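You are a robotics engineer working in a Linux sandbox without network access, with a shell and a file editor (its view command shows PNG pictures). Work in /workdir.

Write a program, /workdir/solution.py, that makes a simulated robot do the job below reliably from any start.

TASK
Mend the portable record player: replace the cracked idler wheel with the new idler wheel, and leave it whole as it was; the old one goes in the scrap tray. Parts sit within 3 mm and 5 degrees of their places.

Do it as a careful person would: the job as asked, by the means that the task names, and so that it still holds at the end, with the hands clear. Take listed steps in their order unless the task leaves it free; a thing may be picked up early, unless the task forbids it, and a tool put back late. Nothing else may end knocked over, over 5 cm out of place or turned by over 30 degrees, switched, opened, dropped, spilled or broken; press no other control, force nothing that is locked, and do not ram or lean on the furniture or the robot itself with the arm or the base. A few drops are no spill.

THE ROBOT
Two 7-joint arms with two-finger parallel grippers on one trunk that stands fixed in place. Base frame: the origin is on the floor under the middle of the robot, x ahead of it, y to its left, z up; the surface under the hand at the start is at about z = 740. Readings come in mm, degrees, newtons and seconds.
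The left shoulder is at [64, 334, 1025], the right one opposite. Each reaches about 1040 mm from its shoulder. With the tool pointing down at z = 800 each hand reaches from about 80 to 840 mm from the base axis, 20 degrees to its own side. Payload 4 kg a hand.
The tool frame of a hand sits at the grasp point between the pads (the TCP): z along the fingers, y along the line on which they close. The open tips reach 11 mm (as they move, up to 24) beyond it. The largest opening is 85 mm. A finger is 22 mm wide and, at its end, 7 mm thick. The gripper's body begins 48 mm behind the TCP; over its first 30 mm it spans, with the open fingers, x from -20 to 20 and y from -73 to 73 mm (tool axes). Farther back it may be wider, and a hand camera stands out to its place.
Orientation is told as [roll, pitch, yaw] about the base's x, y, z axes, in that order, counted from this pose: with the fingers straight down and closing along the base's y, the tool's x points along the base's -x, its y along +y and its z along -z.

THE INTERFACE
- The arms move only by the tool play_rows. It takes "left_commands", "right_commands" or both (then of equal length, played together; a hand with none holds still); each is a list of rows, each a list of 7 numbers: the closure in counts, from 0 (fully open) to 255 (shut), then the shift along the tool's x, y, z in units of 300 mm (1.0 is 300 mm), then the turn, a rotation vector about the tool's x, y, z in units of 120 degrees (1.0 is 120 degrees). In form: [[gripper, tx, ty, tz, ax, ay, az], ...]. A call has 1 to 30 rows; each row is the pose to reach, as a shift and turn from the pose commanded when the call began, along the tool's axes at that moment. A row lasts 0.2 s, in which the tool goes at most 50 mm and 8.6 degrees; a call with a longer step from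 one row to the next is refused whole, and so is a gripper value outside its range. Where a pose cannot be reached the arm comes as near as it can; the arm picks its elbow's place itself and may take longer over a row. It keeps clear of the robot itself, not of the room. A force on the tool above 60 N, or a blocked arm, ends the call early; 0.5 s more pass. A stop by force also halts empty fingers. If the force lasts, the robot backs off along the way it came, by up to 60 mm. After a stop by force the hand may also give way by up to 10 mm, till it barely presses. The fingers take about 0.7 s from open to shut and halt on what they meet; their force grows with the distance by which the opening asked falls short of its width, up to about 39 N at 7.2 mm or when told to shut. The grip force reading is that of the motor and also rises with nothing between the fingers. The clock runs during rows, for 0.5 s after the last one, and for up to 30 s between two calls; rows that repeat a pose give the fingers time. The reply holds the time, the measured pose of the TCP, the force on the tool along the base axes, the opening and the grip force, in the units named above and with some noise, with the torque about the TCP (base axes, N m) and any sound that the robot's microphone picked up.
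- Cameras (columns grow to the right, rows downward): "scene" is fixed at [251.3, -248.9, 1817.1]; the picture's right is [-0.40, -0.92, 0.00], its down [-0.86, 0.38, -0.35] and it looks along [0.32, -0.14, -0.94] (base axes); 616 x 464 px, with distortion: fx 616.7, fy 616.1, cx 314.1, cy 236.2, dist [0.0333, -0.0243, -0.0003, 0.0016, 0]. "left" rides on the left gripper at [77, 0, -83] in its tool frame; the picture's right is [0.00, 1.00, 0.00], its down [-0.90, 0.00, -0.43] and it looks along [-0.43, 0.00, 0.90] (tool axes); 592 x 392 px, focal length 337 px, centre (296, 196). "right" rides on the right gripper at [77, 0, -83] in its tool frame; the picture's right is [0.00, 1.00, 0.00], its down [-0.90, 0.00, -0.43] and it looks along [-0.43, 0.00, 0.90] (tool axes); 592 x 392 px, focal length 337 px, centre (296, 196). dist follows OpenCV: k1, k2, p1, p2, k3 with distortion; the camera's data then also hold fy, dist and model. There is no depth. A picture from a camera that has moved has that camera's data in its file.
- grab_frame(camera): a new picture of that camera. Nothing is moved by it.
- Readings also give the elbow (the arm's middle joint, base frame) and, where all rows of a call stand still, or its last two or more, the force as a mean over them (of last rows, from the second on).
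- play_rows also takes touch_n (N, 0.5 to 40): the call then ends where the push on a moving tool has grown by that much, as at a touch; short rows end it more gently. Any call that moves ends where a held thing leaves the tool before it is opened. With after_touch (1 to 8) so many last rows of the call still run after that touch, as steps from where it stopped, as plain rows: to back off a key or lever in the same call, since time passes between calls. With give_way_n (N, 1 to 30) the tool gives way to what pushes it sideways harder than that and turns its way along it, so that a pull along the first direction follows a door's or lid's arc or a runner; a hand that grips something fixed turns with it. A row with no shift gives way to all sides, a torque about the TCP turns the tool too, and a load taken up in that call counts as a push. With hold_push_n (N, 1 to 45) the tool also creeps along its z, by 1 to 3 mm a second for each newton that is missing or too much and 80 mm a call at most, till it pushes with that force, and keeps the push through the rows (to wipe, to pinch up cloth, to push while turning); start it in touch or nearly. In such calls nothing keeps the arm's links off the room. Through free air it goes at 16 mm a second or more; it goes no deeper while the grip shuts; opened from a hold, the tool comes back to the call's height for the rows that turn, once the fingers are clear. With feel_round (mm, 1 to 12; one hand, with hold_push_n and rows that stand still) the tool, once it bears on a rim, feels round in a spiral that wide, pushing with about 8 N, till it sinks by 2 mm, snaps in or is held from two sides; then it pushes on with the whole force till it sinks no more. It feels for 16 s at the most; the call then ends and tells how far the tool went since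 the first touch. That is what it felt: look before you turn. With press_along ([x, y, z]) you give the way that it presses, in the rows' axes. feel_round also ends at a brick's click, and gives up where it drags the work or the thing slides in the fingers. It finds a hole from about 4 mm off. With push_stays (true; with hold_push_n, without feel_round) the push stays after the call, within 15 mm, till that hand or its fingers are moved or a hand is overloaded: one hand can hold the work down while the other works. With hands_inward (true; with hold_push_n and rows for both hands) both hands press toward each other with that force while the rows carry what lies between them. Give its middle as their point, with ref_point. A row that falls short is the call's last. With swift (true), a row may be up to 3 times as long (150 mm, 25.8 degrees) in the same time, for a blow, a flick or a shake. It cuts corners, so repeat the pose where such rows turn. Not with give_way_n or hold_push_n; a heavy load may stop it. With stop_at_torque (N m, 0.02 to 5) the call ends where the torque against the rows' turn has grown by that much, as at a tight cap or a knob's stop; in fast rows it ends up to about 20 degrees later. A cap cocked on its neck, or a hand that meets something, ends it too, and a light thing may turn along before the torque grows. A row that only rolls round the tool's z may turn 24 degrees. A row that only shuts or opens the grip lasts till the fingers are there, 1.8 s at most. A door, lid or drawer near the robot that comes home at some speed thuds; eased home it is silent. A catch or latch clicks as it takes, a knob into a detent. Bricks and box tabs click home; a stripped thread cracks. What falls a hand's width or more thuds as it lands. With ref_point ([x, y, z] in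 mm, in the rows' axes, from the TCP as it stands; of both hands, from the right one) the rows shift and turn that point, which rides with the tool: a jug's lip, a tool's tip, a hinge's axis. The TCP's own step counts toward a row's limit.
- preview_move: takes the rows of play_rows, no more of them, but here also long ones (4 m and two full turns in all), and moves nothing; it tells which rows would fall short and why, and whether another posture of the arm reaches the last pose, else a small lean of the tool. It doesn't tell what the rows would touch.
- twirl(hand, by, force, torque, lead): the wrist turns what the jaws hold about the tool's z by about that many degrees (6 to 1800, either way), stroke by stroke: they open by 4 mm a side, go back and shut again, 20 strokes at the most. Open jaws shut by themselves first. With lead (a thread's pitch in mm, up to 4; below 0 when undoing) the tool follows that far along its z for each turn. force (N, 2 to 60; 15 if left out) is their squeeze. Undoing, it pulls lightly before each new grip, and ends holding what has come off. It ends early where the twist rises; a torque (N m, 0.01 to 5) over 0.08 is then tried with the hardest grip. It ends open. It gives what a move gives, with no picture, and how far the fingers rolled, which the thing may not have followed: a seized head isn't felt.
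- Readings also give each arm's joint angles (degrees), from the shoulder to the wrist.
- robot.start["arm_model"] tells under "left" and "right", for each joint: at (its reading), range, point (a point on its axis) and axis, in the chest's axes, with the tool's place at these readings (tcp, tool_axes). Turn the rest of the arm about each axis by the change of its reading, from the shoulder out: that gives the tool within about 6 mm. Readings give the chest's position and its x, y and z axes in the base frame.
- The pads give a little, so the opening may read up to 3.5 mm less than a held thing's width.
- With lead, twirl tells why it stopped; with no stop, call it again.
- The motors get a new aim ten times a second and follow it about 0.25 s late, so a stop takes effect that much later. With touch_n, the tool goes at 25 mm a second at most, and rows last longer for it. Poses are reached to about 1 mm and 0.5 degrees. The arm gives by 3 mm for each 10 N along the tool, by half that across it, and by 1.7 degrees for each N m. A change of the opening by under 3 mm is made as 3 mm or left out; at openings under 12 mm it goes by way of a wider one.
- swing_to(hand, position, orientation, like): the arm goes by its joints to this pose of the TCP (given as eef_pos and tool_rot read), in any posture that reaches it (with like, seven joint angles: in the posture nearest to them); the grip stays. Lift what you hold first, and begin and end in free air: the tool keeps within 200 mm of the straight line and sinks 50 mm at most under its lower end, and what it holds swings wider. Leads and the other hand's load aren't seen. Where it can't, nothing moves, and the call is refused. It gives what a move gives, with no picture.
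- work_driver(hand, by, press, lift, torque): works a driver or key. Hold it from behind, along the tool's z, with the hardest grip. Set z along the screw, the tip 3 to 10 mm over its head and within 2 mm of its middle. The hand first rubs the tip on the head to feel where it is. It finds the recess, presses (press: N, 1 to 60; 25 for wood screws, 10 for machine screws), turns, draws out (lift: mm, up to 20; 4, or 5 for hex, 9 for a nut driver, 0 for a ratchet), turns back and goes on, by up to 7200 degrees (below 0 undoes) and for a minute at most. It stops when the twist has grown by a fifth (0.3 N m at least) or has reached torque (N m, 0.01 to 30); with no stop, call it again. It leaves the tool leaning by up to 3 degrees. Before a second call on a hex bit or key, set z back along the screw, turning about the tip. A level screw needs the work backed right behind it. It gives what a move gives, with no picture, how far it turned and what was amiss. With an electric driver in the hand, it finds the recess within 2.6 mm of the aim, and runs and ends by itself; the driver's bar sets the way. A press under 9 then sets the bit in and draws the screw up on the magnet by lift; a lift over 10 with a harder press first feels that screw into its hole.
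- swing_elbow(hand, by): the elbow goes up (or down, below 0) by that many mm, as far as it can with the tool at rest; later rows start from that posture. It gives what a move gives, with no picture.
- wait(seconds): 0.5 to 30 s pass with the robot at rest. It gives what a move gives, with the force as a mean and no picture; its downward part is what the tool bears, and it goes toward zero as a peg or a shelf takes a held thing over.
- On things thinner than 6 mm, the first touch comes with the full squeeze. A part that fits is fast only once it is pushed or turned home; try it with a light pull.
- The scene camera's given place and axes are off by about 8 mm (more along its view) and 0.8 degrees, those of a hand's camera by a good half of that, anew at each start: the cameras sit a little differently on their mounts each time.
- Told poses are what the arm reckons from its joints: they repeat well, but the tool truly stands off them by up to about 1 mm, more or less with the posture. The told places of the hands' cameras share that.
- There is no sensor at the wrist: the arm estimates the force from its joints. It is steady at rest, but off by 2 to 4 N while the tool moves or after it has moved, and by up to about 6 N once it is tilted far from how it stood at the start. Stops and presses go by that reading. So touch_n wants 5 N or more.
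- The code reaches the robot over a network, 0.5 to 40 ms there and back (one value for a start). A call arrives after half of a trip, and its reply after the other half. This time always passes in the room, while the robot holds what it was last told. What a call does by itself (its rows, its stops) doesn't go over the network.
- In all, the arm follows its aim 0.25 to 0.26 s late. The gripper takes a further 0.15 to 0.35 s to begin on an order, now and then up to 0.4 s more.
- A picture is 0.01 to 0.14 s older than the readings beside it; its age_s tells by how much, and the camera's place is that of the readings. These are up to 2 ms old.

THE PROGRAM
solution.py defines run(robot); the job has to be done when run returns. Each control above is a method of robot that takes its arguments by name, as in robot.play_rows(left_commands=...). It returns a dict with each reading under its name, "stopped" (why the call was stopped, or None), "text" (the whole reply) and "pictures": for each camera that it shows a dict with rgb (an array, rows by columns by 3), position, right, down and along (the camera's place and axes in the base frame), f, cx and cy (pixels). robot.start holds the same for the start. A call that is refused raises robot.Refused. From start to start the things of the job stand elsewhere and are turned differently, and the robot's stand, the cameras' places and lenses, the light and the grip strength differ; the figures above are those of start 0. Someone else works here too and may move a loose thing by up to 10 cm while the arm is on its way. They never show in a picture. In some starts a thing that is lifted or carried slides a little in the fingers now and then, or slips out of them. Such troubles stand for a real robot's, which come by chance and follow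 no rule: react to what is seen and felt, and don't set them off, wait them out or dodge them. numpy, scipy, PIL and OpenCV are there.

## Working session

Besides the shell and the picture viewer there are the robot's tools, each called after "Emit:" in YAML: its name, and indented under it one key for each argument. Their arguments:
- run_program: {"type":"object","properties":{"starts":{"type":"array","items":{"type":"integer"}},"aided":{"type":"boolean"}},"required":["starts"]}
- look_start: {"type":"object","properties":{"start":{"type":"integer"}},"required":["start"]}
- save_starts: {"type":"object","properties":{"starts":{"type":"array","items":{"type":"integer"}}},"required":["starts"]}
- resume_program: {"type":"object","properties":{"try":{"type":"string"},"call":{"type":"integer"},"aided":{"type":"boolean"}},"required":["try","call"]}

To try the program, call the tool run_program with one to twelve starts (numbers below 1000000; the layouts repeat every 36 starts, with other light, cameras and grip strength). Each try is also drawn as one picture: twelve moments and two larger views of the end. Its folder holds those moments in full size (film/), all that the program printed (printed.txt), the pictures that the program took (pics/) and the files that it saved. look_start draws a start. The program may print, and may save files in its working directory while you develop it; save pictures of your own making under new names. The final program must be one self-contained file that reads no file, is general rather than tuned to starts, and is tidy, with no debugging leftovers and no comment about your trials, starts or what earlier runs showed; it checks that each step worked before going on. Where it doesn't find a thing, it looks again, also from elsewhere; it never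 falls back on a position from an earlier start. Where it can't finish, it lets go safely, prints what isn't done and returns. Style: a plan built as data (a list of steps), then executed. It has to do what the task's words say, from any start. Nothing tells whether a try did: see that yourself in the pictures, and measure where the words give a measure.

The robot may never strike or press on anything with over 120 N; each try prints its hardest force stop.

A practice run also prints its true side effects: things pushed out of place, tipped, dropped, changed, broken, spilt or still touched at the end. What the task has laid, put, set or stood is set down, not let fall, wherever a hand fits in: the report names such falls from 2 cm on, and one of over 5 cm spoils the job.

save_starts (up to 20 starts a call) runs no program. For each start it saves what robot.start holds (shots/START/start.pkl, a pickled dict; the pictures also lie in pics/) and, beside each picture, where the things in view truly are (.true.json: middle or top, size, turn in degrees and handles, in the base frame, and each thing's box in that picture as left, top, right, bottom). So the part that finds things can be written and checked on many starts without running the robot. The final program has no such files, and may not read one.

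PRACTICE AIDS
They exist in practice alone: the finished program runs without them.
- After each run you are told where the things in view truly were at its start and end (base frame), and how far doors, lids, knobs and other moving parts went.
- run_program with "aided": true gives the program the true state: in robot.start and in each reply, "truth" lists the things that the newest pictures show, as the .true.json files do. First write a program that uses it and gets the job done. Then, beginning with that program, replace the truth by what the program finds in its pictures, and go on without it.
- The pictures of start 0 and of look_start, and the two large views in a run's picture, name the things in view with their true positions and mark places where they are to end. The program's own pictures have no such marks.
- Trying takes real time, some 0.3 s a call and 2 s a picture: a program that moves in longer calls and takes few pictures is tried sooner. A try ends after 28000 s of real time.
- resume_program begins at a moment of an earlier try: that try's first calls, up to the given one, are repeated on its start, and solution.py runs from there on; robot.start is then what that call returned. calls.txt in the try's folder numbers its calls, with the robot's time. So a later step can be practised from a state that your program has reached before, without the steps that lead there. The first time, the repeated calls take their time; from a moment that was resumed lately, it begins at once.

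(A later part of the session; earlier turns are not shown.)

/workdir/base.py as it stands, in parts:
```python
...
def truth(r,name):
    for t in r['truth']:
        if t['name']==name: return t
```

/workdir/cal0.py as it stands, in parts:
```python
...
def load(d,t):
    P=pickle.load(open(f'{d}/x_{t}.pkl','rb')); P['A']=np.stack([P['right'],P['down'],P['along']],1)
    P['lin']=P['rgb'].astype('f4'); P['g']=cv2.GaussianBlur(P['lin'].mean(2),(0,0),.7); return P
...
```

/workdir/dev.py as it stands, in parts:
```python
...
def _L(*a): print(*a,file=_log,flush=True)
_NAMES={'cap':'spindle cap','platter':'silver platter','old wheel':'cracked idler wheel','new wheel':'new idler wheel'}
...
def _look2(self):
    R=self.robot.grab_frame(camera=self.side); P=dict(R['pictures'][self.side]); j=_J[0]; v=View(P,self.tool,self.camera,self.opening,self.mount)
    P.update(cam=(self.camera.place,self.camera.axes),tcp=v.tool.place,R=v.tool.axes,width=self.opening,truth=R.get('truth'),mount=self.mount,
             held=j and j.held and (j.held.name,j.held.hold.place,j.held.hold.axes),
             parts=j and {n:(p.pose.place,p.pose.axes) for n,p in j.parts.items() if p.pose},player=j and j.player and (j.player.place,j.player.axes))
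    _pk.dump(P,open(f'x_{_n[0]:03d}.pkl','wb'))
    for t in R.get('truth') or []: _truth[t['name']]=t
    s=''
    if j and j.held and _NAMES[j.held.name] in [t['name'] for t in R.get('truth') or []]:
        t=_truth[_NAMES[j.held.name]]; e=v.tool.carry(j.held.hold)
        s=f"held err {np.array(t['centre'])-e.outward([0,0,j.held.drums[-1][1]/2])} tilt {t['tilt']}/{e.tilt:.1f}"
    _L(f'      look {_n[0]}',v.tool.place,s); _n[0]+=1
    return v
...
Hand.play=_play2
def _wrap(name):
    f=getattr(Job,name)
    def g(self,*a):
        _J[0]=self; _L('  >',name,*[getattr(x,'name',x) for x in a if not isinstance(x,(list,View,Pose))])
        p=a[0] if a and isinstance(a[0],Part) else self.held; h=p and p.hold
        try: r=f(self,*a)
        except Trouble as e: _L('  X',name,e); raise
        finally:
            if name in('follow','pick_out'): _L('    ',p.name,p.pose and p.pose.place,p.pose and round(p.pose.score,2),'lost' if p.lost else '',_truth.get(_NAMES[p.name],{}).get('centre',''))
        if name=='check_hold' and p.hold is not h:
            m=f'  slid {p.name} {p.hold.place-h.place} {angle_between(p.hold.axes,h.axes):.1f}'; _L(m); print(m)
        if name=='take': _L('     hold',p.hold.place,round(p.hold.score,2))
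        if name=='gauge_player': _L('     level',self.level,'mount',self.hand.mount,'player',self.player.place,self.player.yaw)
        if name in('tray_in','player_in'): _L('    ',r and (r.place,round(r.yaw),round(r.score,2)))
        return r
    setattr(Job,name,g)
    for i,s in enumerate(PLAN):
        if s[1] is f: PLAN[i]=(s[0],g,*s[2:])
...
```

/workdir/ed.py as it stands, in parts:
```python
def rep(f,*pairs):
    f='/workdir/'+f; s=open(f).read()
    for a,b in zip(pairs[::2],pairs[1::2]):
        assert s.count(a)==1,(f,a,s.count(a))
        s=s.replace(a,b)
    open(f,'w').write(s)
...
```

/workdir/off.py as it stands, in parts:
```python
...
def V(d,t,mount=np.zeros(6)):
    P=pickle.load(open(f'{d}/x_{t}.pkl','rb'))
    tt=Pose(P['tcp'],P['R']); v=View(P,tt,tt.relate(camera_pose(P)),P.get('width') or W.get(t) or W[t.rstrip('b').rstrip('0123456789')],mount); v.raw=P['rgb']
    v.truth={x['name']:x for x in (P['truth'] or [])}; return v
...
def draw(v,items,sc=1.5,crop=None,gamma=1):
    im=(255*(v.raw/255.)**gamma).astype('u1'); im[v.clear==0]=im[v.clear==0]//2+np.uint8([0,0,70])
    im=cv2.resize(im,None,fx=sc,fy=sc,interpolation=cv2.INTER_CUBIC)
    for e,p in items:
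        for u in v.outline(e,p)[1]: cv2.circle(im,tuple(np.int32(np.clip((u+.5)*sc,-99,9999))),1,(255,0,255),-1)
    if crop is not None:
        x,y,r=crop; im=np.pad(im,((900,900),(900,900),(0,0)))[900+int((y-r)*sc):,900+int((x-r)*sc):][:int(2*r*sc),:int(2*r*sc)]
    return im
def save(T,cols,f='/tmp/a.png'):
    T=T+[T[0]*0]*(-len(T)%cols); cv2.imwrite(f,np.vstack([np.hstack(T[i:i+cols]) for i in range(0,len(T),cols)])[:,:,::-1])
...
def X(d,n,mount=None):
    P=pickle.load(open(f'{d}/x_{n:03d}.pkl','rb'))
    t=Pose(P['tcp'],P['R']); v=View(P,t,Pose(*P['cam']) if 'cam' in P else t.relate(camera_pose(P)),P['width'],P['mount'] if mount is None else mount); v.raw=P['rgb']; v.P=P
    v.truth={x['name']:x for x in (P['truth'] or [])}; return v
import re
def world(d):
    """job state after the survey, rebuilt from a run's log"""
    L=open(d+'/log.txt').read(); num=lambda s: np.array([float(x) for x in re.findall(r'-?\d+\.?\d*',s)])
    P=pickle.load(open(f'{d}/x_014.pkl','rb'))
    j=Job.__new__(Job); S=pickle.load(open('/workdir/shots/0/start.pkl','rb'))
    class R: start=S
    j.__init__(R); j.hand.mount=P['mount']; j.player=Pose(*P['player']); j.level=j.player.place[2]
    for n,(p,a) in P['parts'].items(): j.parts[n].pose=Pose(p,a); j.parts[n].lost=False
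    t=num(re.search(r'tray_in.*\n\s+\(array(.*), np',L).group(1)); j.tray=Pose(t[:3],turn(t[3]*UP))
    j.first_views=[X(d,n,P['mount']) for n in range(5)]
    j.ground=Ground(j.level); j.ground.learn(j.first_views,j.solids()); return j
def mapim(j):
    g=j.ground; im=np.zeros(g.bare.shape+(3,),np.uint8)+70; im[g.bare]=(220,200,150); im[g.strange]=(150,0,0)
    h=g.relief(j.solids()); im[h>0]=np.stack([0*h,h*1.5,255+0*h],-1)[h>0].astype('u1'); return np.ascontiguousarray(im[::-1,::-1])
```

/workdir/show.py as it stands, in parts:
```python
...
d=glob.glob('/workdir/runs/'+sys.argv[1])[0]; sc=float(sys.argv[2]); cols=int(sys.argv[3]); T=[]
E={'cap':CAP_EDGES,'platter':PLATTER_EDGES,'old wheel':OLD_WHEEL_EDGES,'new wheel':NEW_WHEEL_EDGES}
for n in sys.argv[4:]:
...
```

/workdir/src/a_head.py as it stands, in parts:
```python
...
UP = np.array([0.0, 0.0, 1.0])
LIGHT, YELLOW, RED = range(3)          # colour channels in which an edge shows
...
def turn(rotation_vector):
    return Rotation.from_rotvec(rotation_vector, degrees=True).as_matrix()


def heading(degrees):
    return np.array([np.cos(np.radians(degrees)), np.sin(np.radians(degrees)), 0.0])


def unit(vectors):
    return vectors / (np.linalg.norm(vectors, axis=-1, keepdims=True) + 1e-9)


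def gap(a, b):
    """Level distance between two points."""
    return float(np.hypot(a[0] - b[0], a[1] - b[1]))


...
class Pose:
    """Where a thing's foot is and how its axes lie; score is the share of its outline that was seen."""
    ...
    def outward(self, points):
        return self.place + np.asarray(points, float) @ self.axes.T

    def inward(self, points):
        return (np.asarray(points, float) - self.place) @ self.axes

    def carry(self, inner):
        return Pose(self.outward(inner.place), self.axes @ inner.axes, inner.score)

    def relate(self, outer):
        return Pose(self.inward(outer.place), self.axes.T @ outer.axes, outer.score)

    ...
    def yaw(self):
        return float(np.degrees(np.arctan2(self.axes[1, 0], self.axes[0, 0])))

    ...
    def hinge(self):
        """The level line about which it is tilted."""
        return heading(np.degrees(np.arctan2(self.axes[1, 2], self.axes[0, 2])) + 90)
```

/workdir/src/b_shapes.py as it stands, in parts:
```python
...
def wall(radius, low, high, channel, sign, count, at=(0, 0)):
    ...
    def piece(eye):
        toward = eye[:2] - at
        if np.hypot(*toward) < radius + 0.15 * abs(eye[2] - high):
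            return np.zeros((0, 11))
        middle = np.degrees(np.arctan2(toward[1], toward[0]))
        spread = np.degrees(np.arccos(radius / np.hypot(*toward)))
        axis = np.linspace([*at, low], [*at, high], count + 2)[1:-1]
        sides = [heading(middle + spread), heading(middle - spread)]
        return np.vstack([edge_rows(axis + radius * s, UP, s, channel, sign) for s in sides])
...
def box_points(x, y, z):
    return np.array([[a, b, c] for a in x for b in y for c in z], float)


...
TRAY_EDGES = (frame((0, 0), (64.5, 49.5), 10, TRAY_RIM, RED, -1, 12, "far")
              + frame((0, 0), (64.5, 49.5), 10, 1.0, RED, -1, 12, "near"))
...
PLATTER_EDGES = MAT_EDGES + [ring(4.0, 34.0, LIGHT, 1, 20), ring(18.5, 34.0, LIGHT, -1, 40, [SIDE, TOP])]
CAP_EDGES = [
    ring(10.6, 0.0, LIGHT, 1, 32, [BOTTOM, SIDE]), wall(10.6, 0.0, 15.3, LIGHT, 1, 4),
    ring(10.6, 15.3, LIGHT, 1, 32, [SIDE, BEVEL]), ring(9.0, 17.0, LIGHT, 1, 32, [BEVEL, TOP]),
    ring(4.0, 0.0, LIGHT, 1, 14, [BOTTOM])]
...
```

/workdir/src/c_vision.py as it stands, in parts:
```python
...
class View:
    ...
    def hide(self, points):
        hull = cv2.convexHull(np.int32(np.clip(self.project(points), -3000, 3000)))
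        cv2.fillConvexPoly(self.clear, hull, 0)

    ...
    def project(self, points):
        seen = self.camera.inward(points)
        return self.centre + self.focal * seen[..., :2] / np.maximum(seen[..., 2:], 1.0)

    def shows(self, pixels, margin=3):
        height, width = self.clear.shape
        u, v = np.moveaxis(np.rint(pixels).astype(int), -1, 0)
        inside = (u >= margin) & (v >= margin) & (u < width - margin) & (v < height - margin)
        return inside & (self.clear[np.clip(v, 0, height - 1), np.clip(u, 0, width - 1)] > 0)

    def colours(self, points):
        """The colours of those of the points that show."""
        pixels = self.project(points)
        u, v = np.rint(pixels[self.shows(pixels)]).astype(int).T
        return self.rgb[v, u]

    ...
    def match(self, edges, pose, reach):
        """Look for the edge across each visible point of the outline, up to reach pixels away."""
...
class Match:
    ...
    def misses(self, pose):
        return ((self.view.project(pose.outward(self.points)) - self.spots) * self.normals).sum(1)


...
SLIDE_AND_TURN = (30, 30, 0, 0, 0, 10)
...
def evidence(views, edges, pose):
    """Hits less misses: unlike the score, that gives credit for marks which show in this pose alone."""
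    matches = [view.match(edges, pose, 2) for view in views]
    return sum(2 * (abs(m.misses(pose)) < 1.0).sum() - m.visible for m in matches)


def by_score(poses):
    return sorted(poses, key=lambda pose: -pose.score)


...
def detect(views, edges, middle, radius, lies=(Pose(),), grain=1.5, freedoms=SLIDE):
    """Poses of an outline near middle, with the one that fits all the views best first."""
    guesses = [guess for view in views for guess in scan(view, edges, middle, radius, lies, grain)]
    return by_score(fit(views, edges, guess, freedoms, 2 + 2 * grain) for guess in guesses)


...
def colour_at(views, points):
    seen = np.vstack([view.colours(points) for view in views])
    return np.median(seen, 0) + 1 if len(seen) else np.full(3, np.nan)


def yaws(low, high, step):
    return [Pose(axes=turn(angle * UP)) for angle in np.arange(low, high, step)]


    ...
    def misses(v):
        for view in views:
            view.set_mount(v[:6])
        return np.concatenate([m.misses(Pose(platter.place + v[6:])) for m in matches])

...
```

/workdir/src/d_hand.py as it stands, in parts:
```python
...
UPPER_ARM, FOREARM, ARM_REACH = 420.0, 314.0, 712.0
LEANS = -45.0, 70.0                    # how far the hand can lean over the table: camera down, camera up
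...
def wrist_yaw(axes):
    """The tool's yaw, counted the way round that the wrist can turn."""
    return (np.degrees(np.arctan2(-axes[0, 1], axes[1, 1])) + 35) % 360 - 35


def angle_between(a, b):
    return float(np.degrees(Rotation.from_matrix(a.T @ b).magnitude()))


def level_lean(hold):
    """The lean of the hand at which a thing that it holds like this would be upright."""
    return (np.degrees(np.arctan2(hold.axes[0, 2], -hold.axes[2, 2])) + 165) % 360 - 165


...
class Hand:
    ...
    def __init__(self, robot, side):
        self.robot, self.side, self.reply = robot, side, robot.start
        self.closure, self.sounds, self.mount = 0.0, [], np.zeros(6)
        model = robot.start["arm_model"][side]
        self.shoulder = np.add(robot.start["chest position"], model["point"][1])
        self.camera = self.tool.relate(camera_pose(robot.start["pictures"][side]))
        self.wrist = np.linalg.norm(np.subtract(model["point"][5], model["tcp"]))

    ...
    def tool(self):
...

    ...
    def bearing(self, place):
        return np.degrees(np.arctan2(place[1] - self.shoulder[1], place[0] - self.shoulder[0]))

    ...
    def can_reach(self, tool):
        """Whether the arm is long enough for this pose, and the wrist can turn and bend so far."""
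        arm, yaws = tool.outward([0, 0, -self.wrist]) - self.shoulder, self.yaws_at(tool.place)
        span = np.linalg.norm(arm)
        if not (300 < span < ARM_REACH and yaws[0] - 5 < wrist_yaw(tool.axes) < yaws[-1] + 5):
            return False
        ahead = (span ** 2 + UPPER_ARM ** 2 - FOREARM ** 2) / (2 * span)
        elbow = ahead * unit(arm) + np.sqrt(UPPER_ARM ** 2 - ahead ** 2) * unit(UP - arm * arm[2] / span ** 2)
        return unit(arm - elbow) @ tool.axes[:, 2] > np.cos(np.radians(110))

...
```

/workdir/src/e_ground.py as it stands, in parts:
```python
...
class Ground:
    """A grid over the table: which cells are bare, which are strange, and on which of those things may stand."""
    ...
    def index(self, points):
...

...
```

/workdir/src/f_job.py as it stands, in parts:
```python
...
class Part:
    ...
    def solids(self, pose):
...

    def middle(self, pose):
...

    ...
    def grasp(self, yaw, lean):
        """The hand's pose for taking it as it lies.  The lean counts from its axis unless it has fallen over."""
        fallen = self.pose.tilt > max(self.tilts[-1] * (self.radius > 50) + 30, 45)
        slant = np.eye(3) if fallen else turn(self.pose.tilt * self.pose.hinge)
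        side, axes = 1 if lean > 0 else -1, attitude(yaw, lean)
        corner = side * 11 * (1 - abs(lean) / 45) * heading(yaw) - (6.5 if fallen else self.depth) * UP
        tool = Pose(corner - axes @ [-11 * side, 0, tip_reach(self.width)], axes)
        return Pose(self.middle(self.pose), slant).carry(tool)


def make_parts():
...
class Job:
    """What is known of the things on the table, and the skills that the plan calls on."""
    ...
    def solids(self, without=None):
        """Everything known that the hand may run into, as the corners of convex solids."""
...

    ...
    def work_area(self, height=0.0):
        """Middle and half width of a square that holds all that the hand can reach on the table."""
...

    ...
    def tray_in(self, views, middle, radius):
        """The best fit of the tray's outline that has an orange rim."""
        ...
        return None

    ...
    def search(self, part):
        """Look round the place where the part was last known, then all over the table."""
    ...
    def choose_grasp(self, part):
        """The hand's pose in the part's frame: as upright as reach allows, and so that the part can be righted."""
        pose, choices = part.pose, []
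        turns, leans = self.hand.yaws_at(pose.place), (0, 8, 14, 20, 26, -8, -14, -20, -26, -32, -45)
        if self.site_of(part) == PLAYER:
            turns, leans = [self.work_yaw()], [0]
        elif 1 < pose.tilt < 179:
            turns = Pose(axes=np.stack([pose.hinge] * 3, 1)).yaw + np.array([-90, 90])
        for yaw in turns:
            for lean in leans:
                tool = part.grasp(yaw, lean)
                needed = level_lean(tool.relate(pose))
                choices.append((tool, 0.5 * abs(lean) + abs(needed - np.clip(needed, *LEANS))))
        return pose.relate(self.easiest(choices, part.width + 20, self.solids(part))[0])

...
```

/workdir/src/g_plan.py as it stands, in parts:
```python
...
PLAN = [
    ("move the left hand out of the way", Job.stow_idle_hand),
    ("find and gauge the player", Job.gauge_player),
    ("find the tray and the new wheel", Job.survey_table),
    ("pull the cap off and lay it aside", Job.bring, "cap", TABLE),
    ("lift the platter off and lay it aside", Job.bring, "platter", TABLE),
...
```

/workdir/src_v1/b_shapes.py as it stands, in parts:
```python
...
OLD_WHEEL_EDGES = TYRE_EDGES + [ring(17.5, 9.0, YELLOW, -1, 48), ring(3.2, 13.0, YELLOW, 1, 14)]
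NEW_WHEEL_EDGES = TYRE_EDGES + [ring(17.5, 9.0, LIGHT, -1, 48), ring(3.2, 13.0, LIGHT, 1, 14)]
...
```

```bash
cd /workdir && python3 - <<'E'
from ed import *
rep('src/f_job.py','fallen = self.pose.tilt > max(self.tilts[-1] * (self.radius > 50) + 30, 45)','fallen = self.pose.tilt > 60',
"Pose(axes=np.stack([pose.hinge] * 3, 1)).yaw + np.array([-90, 90])","azimuth(pose.hinge) + np.array([-90, 90])")
rep('src/a_head.py','''def unit(vectors):''','''def azimuth(vector):
    return float(np.degrees(np.arctan2(vector[1], vector[0])))


def unit(vectors):''',
'return float(np.degrees(np.arctan2(self.axes[1, 0], self.axes[0, 0])))','return azimuth(self.axes[:, 0])',
'heading(np.degrees(np.arctan2(self.axes[1, 2], self.axes[0, 2])) + 90)','heading(azimuth(self.axes[:, 2]) + 90)')
rep('src/b_shapes.py','middle = np.degrees(np.arctan2(toward[1], toward[0]))\n        spread = np.degrees(np.arccos(radius / np.hypot(*toward)))','middle, spread = azimuth(toward), np.degrees(np.arccos(radius / np.hypot(*toward)))')
rep('src/d_hand.py','return np.degrees(np.arctan2(place[1] - self.shoulder[1], place[0] - self.shoulder[0]))','return azimuth(place - self.shoulder)',
'(np.degrees(np.arctan2(-axes[0, 1], axes[1, 1])) + 35) % 360 - 35','(azimuth(axes[:, 1]) - 90 + 35) % 360 - 35',
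'''        span = np.linalg.norm(arm)
        if not (300 < span < ARM_REACH and yaws[0] - 5 < wrist_yaw(tool.axes) < yaws[-1] + 5):''','''        span, lean = np.linalg.norm(arm), level_lean(tool.relate(Pose()))
        if not (290 < span < ARM_REACH + 1 and yaws[0] - 5 < wrist_yaw(tool.axes) < yaws[-1] + 5
                and LEANS[0] - 2 < lean < LEANS[1] + 2):''')
s=open('dev.py').read()
i=s.index('def _wrap(name):')
s=s[:i]+'''def _T(p):
    t=_truth.get(_NAMES[p.name])
    if not t or not p.pose: return ''
    return f"err {np.array(t['centre'])-p.pose.outward([0,0,p.drums[-1][1]/2])} tilt {p.pose.tilt:.0f}/{t['tilt']}"
def _wrap(name):
    f=getattr(Job,name)
    def g(self,*a):
        _J[0]=self; _L('  >',name,*[getattr(x,'name',x) for x in a if not isinstance(x,(list,tuple,View,Pose))])
        p=a[0] if a and isinstance(a[0],Part) else self.held; h=p and p.hold; t0=_tm.process_time()
        try: r=f(self,*a)
        except Trouble as e: _L('  X',name,e); raise
        finally:
            if name in('follow','inspect'): _L('    ',p.name,p.pose and p.pose.place,p.pose and round(p.pose.score,2),'lost' if p.lost else '',_T(p))
            if name=='inspect': print('  inspect',p.name,'lost' if p.lost else '',p.pose.place,_T(p))
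        if name=='check_hold' and p.hold is not h:
            m=f'  slid {p.name} {p.hold.place-h.place} {angle_between(p.hold.axes,h.axes):.1f}'; _L(m); print(m)
        if name=='take': _L('     hold',p.hold.place,round(p.hold.score,2),'level',round(level_lean(p.hold)))
        if name=='gauge_player': _L('     level',self.level,'mount',self.hand.mount,'player',self.player.place,self.player.yaw)
        if name=='survey_table': _pk.dump(self.ground.__dict__,open('ground.pkl','wb')); _L('    ',_T(self.parts['new wheel']),self.parts['new wheel'].pose.score)
        if name in('tray_in','player_in'): _L('    ',r and (r.place,round(r.yaw),round(r.score,2)))
        if name=='sightings': _L('    ',[(p.middle(x),round(x.tilt),round(x.score,2)) for x in r],f'cpu {_tm.process_time()-t0:.0f}')
        if name=='easiest': _L('     chosen',r[0].place,'yaw',round(wrist_yaw(r[0].axes)),'lean',round(level_lean(r[0].relate(Pose()))),'' if self.hand.can_reach(r[0]) else 'UNREACHABLE')
        return r
    setattr(Job,name,g)
    for i,s in enumerate(PLAN):
        if s[1] is f: PLAN[i]=(s[0],g,*s[2:])
for _k in 'untwist gauge_player player_in follow_player survey_table tray_in sightings inspect search follow easiest take check_hold release put_on_table put_in_tray put_on_player slip_on bring feel_top press_cap_home check_and_withdraw recover'.split(): _wrap(_k)
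_lw=Ground.lowest_way
def _lw2(self,ways,points,solids,headroom):
    w=_lw(self,ways,points,solids,headroom); z=[p.place[2]+(points@p.axes.T)[:,2].min()-self.level for p in w]
    _L('      way',len(ways),'len',len(w),'low',np.rint(z).astype(int)); return w
Ground.lowest_way=_lw2
'''
s=s.replace("player=j and j.player and (j.player.place,j.player.axes))","player=j and j.player and (j.player.place,j.player.axes),\n             lost=j and {n:p.lost for n,p in j.parts.items()},tray=j and j.tray and (j.tray.place,j.tray.axes))")
open('dev.py','w').write(s)
s=open('off.py').read(); i=s.index('def world(d):'); k=s.index('def mapim')
s=s[:i]+'''def world(d,n=14):
    """job state at look n, rebuilt from a run's files"""
    L=open(d+'/log.txt').read(); num=lambda s: np.array([float(x) for x in re.findall(r'-?\\d+\\.?\\d*',s)])
    P=pickle.load(open(f'{d}/x_{n:03d}.pkl','rb')); P0=pickle.load(open(f'{d}/x_014.pkl','rb'))
    j=Job.__new__(Job); S=pickle.load(open('/workdir/shots/0/start.pkl','rb'))
    class R: start=S
    j.__init__(R); j.hand.mount=P['mount']; j.player=Pose(*P0['player']); j.level=j.player.place[2]
    for k,(p,a) in P0['parts'].items(): j.parts[k].pose=Pose(p,a); j.parts[k].lost=False
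    if P.get('tray'): j.tray=Pose(*P['tray'])
    else: t=num(re.search(r'tray_in.*\\n\\s+\\(array(.*), np',L).group(1)); j.tray=Pose(t[:3],turn(t[3]*UP))
    j.first_views=[X(d,k,P['mount']) for k in range(5)]
    j.ground=Ground(j.level,[X(d,k,P['mount']) for k in range(5)],j.solids())
    for k,(p,a) in P['parts'].items(): j.parts[k].pose=Pose(p,a); j.parts[k].lost=(P.get('lost') or {}).get(k,False)
    return j
NAMES={'cap':'spindle cap','platter':'silver platter','old wheel':'cracked idler wheel','new wheel':'new idler wheel'}
'''+s[k:]
s=s.replace("im[g.strange]=(150,0,0)","im[g.strange]=(150,0,0); im[g.built_on]=(255,0,0)")
open('off.py','w').write(s)
rep('show.py',"E={'cap':CAP_EDGES,'platter':PLATTER_EDGES,'old wheel':OLD_WHEEL_EDGES,'new wheel':NEW_WHEEL_EDGES}","E={k:p.edges for k,p in make_parts().items()}")
E
./mk.sh
cat > t14.py <<'E'
from off import *
for d in sorted(glob.glob('runs/01[23]_*'))[int(sys.argv[1])::2]:
    j=world(d); V=j.first_views; w=j.parts['new wheel']; t0=time.time()
    tr=j.tray_in(V,*j.work_area())
    al=detect(V,TRAY_EDGES,*j.work_area(),yaws(0,180,15),4,SLIDE_AND_TURN)
    hue=[]
    for p in al[:6]:
        r,g,b=colour_at(V,p.outward(box_points(range(-48,49,8),(-48,48),(30,)))); hue.append((round(gap(p.place,j.tray.place)),round(float(p.score),2),round(float((r-g)/(r-b)),2)))
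    ws=by_score(p for e in w.outlines for p in detect(V,e,*j.work_area(),grain=1.3))
    good=[p.score for p in ws if gap(p.place,w.pose.place)<4]; bad=[p.score for p in ws if gap(p.place,w.pose.place)>=4]
    print(d,tr and round(gap(tr.place,j.tray.place),1),hue,'wheel',np.round(good[:1],2),np.round(bad[:2],2),round(time.time()-t0),flush=True)
E
(python3 t14.py 0 > /tmp/o0 & python3 t14.py 1 > /tmp/o1; wait); cat /tmp/o0 /tmp/o1
```

```text
1341 final.py
runs/012_start14 1.9 [(2, 0.66, 0.64), (2, 0.66, 0.64), (2, 0.66, 0.64), (755, 0.44, 0.41), (18, 0.41, 0.62), (596, 0.4, 0.34)] wheel [1.] [0.52 0.38] 46
runs/012_start4 3.3 [(3, 0.61, 0.62), (3, 0.61, 0.62), (25, 0.43, 0.66), (406, 0.37, 0.39), (523, 0.34, 0.25), (576, 0.31, 0.35)] wheel [1.] [0.56 0.55] 53
runs/013_start1 0.0 [(0, 0.81, 0.6), (22, 0.5, 0.63), (853, 0.43, 0.39), (615, 0.41, 0.42), (635, 0.35, 0.37), (820, 0.31, 0.24)] wheel [0.96] [0.44 0.41] 50
runs/013_start11 0.3 [(0, 0.84, 0.62), (0, 0.82, 0.62), (0, 0.82, 0.62), (0, 0.8, 0.62), (471, 0.8, 0.58), (468, 0.77, 0.46)] wheel [1.] [0.58 0.46] 45
runs/013_start13 0.0 [(0, 0.76, 0.6), (0, 0.76, 0.6), (235, 0.63, 0.23), (250, 0.41, 0.32), (637, 0.39, 0.22), (254, 0.36, 0.24)] wheel [1.] [0.54 0.54] 55
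runs/013_start5 0.1 [(0, 0.53, 0.6), (534, 0.43, 0.12), (657, 0.43, 0.34), (411, 0.41, 0.38), (31, 0.4, 0.62), (414, 0.39, 0.37)] wheel [1.] [0.45 0.44] 50
runs/013_start7 0.0 [(0, 0.9, 0.63), (0, 0.9, 0.63), (454, 0.85, 0.33), (457, 0.59, 0.41), (640, 0.46, 0.67), (640, 0.46, 0.67)] wheel [1.] [0.7  0.57] 59
runs/013_start9 0.0 [(539, 0.92, 0.35), (539, 0.79, 0.3), (0, 0.76, 0.61), (781, 0.63, 0.19), (565, 0.48, 0.33), (686, 0.46, 0.44)] wheel [1.] [0.59 0.57] 56
runs/012_start2 1.2 [(1, 0.86, 0.62), (1, 0.86, 0.62), (1, 0.86, 0.62), (1, 0.86, 0.62), (1, 0.86, 0.62), (21, 0.61, 0.64)] wheel [1.] [0.58 0.51] 48
runs/013_start0 0.0 [(0, 1.0, 0.62), (0, 1.0, 0.62), (21, 0.78, 0.63), (21, 0.78, 0.63), (615, 0.47, 0.47), (23, 0.45, 0.64)] wheel [1.] [0.51 0.49] 57
runs/013_start10 0.1 [(0, 0.52, 0.61), (0, 0.52, 0.61), (12, 0.46, 0.6), (634, 0.46, 0.45), (625, 0.43, 0.81), (658, 0.39, 0.5)] wheel [0.99] [0.53 0.45] 51
runs/013_start12 9.1 [(9, 0.71, 0.55), (0, 0.65, 0.61), (288, 0.55, 0.34), (815, 0.55, 0.42), (293, 0.42, 0.28), (309, 0.42, 0.37)] wheel [1.] [0.51 0.45] 45
runs/013_start3 0.0 [(0, 0.77, 0.61), (0, 0.77, 0.62), (762, 0.55, 0.41), (322, 0.53, 0.45), (19, 0.4, 0.51), (568, 0.35, 0.25)] wheel [1.] [0.6  0.47] 54
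runs/013_start6 0.0 [(0, 0.79, 0.63), (0, 0.79, 0.63), (0, 0.79, 0.63), (20, 0.57, 0.66), (20, 0.51, 0.64), (417, 0.5, 0.55)] wheel [1.] [0.58 0.53] 51
runs/013_start8 0.1 [(445, 0.79, 0.11), (0, 0.75, 0.59), (0, 0.75, 0.59), (15, 0.68, 0.57), (15, 0.67, 0.57), (273, 0.38, 0.0)] wheel [1.] [0.62 0.56] 57
```

```bash
cd /workdir && cat > t15.py <<'E'
from off import *
T=[]
RIM=np.vstack([box_points(range(-52,53,8),(-48,48),(29,)),box_points((-63,63),range(-36,37,8),(29,))])
for s in ('013_start11','013_start7','013_start12','013_start5','013_start10','013_start9'):
    d='runs/'+s; j=world(d); V=j.first_views
    al=detect(V,TRAY_EDGES,*j.work_area(),yaws(0,180,15),4,SLIDE_AND_TURN)
    out=[]
    for p in al[:7]:
        c=np.vstack([v.colours(p.outward(RIM)) for v in V])+1; r,g,b=c.T
        ok=(0.5*(r-b)<r-g)&(r-g<0.85*(r-b))&(r-b>0.45*r)
        ms=[v.match(TRAY_EDGES,p,2) for v in V]
        out.append((round(gap(p.place,j.tray.place)),round(float(p.score),2),round(float(ok.mean()),2),int(evidence(V,TRAY_EDGES,p)),[(int((abs(m.misses(p))<1.2).sum()),m.visible) for m in ms if m.visible]))
    print(s,*out,sep='\n   ')
    if s in('013_start11','013_start7','013_start12'):
        for v in V[:3]: T.append(draw(v,[(TRAY_EDGES,p) for p in al[:6]],1))
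save(T,3)
E
python3 t15.py
```

```text
013_start11
   (0, 0.84, 0.99, 1, [(11, 48), (14, 21), (24, 24)])
   (0, 0.82, 0.99, -5, [(11, 48), (13, 21), (24, 24)])
   (0, 0.82, 0.99, -7, [(14, 48), (13, 21), (24, 24)])
   (0, 0.8, 0.99, -9, [(16, 48), (12, 21), (24, 24)])
   (471, 0.8, 0.55, 16, [(24, 30)])
   (468, 0.77, 0.55, 18, [(24, 30)])
   (468, 0.77, 0.55, 18, [(24, 30)])
013_start7
   (0, 0.9, 0.95, 24, [(27, 48), (17, 20), (10, 10)])
   (0, 0.9, 0.95, 24, [(27, 48), (17, 20), (10, 10)])
   (454, 0.85, 0.1, 14, [(22, 26)])
   (457, 0.59, 0.14, 3, [(24, 26), (0, 15)])
   (640, 0.46, 0.55, -4, [(23, 30), (0, 20)])
   (640, 0.46, 0.55, -8, [(22, 30), (0, 20)])
   (630, 0.42, 0.51, -8, [(22, 29), (0, 23)])
013_start12
   (9, 0.71, 0.74, 12, [(32, 48), (11, 29), (7, 7)])
   (0, 0.65, 1.0, 11, [(36, 48), (14, 30), (1, 9)])
   (288, 0.55, 0.0, -1, [(9, 38), (28, 28), (2, 13)])
   (815, 0.55, 0.0, 6, [(12, 14), (22, 48)])
   (293, 0.42, 0.0, -26, [(11, 36), (17, 30), (0, 16)])
   (309, 0.42, 0.08, -20, [(11, 32), (15, 30), (4, 18)])
   (924, 0.41, 0.0, -23, [(8, 22), (19, 47), (1, 10)])
013_start5
   (0, 0.53, 1.0, 3, [(31, 42), (0, 15)])
   (534, 0.43, 0.0, -24, [(0, 12), (22, 48), (8, 22)])
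   (657, 0.43, 0.0, -9, [(4, 15), (23, 48)])
   (411, 0.41, 0.0, -17, [(26, 48), (2, 21)])
   (31, 0.4, 0.69, -15, [(15, 40), (7, 15)])
   (414, 0.39, 0.0, -19, [(14, 48), (13, 23)])
   (504, 0.34, 0.01, -39, [(2, 19), (10, 48), (15, 24)])
013_start10
   (0, 0.52, 1.0, 1, [(33, 45), (4, 28)])
   (0, 0.52, 1.0, 1, [(33, 45), (4, 28)])
   (12, 0.46, 0.77, -5, [(32, 43), (1, 28)])
   (634, 0.46, 0.76, -9, [(0, 2), (0, 18), (16, 19)])
   (625, 0.43, 0.67, -8, [(0, 2), (1, 18), (15, 18)])
   (658, 0.39, 0.11, -15, [(4, 13), (20, 48)])
   (638, 0.39, 0.01, -17, [(4, 19), (22, 48)])
013_start9
   (539, 0.92, 0.0, 17, [(22, 23)])
   (539, 0.79, 0.0, 16, [(19, 20)])
   (0, 0.76, 1.0, 30, [(38, 48), (7, 20), (14, 20)])
   (781, 0.63, 0.0, -4, [(8, 8), (16, 30), (11, 34)])
   (565, 0.48, 0.0, -5, [(5, 13), (24, 48)])
   (686, 0.46, 0.52, -18, [(0, 6), (23, 24), (2, 32)])
   (644, 0.44, 0.45, -17, [(0, 10), (0, 27), (24, 28)])
```

View /tmp/a.png

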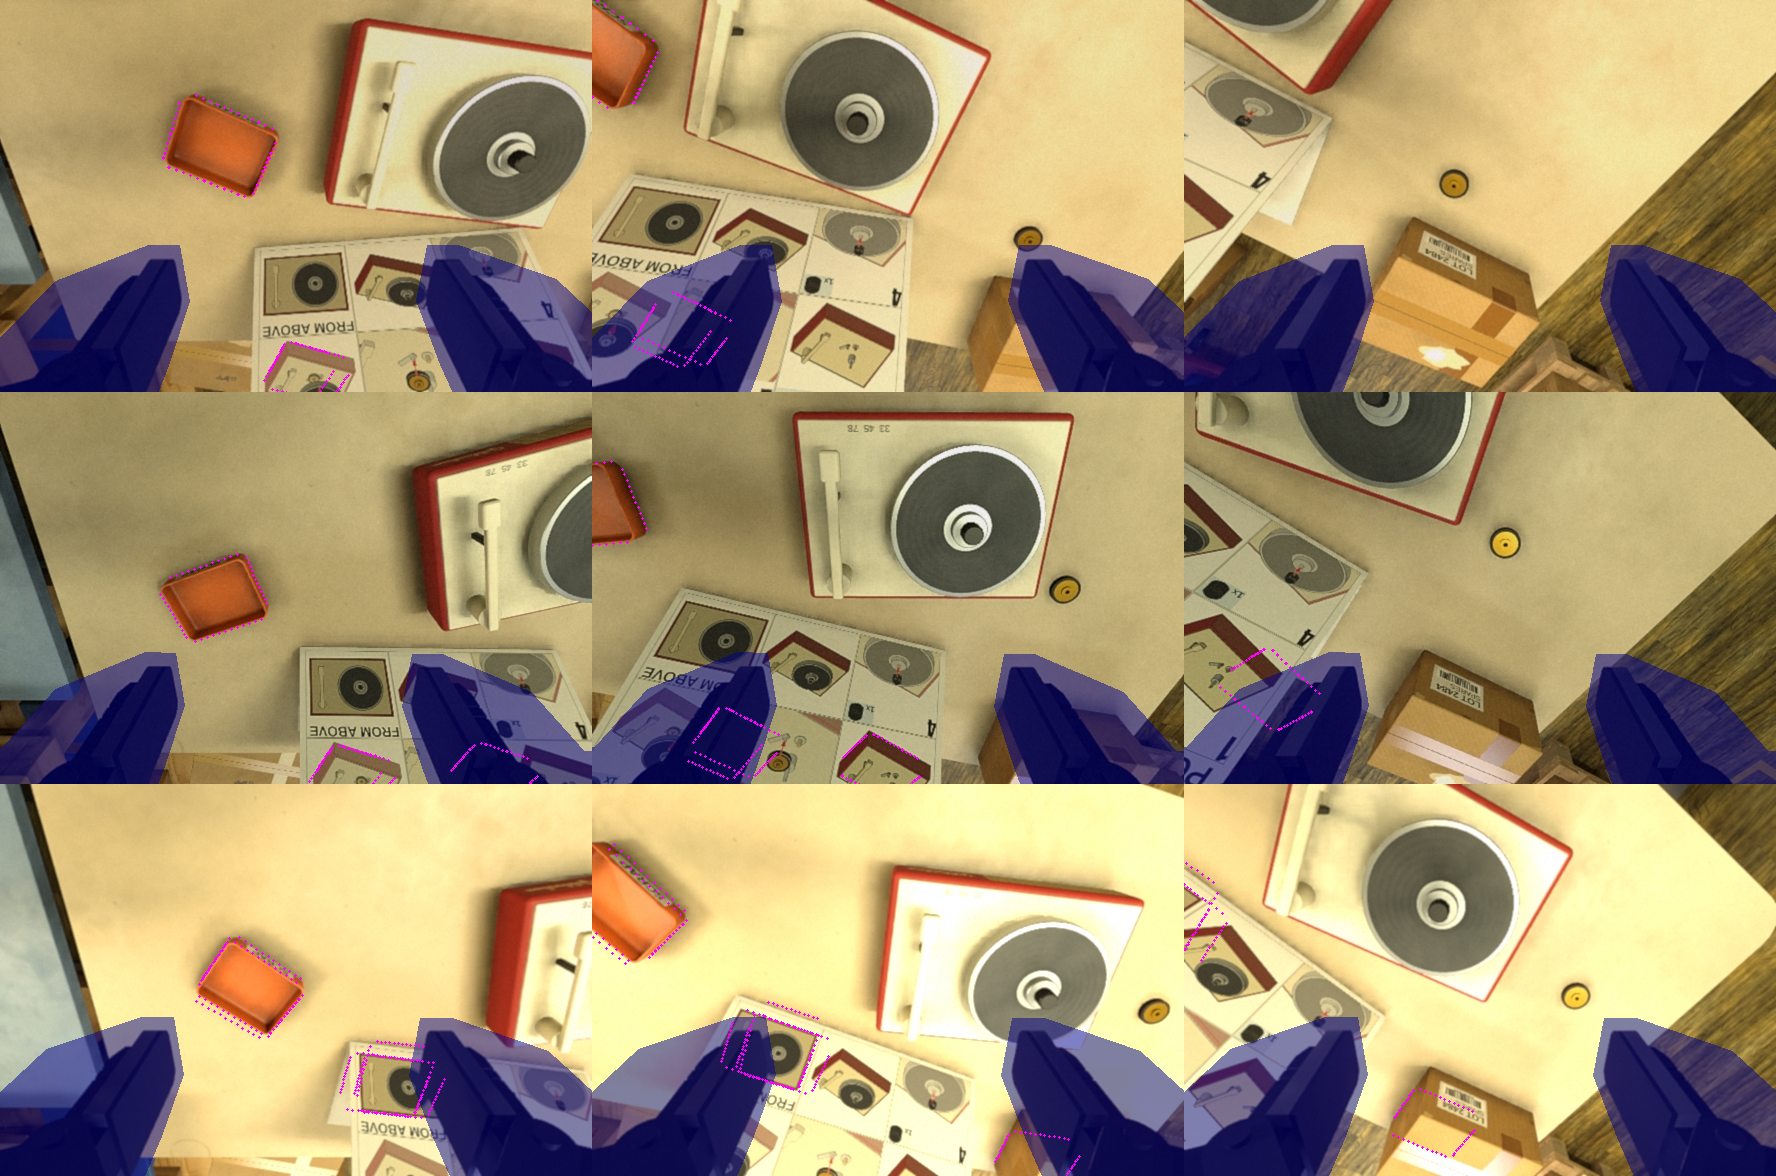

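```bash
cd /workdir && cat > t16.py <<'E'
from off import *
# signed miss (mm) per side of the tray vs. the eye's side offset
rows=[];T=[]
for d in sorted(glob.glob('runs/01[23]_*')):
    m=pickle.load(open(d+'/x_014.pkl','rb'))['mount']
    for n in list(range(5))+list(range(24,34)):
        v=X(d,n,m)
        if 'idler scrap' not in v.truth: continue
        t=v.truth['idler scrap']; p=Pose(np.array([*t['top'][:2],739.8]),turn(t['yaw']*UP))
        if v.P['held']: 
            P=make_parts()[v.P['held'][0]]
            for c in P.solids(v.tool.carry(Pose(*v.P['held'][1:]))): v.hide(c)
        eye=p.inward(v.camera.place)
        if n in(0,25) and len(T)<12 and v.shows(v.project(p.place)): T.append(draw(v,[(TRAY_EDGES,p)],3,crop=(*v.project(p.place+15*UP),75) if n==0 else None) if n==0 else None); T=[x for x in T if x is not None]
        for k in range(4):
            o,a=heading(90*k),heading(90*k+90); h=(64.5,49.5)[k%2]
            pts=h*o+np.linspace(-30,30,13)[:,None]*a
            slope=((eye-pts[6])@o)/(eye[2]-30)
            ss=np.arange(-14,22,0.25)
            px=v.project(p.outward(pts[:,None]+ss[:,None]*o+30*UP))
            if not v.shows(px).all(): continue
            prof=map_coordinates(v.channels[RED],[px[...,1],px[...,0]],order=1).mean(0)
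            g=prof[:-4]-prof[4:]
            rows.append((k%2,slope,ss[g.argmax()+2],g.max()))
R=np.array(rows)
for lo in np.arange(-1.2,1.2,.15):
    q=R[(R[:,1]>=lo)&(R[:,1]<lo+.15)]
    if len(q): print(round(lo+.075,2),len(q),np.percentile(q[:,2],[20,50,80]),[np.median(q[q[:,0]==k,2]) for k in(0,1) if (q[:,0]==k).any()])
save(T,4)
E
python3 t16.py
```

```text
-0.98 1 [-1.25 -1.25 -1.25] [np.float64(-1.25)]
-0.83 4 [0.05 0.25 0.65] [np.float64(1.25), np.float64(0.25)]
-0.68 3 [-0.55 -0.25 -0.25] [np.float64(-0.25), np.float64(-0.5)]
-0.53 10 [-0.8  -0.25  1.25] [np.float64(2.25), np.float64(-0.25)]
-0.38 13 [0.  0.5 1. ] [np.float64(0.25), np.float64(0.75)]
-0.23 41 [0.25 0.5  1.  ] [np.float64(0.625), np.float64(0.5)]
-0.08 28 [0.25 0.5  0.9 ] [np.float64(0.75), np.float64(0.5)]
0.07 31 [0.75 1.25 2.  ] [np.float64(2.0), np.float64(1.25)]
0.22 24 [1.15 2.12 3.35] [np.float64(3.25), np.float64(2.0)]
0.37 11 [2.  3.  7.5] [np.float64(7.5), np.float64(2.25)]
0.52 9 [ 3.25  9.   10.9 ] [np.float64(10.5), np.float64(3.25)]
0.67 8 [ 3.35  4.5  12.55] [np.float64(13.75), np.float64(3.5)]
0.82 3 [10.25 18.5  18.65] [np.float64(18.625), np.float64(4.75)]
```

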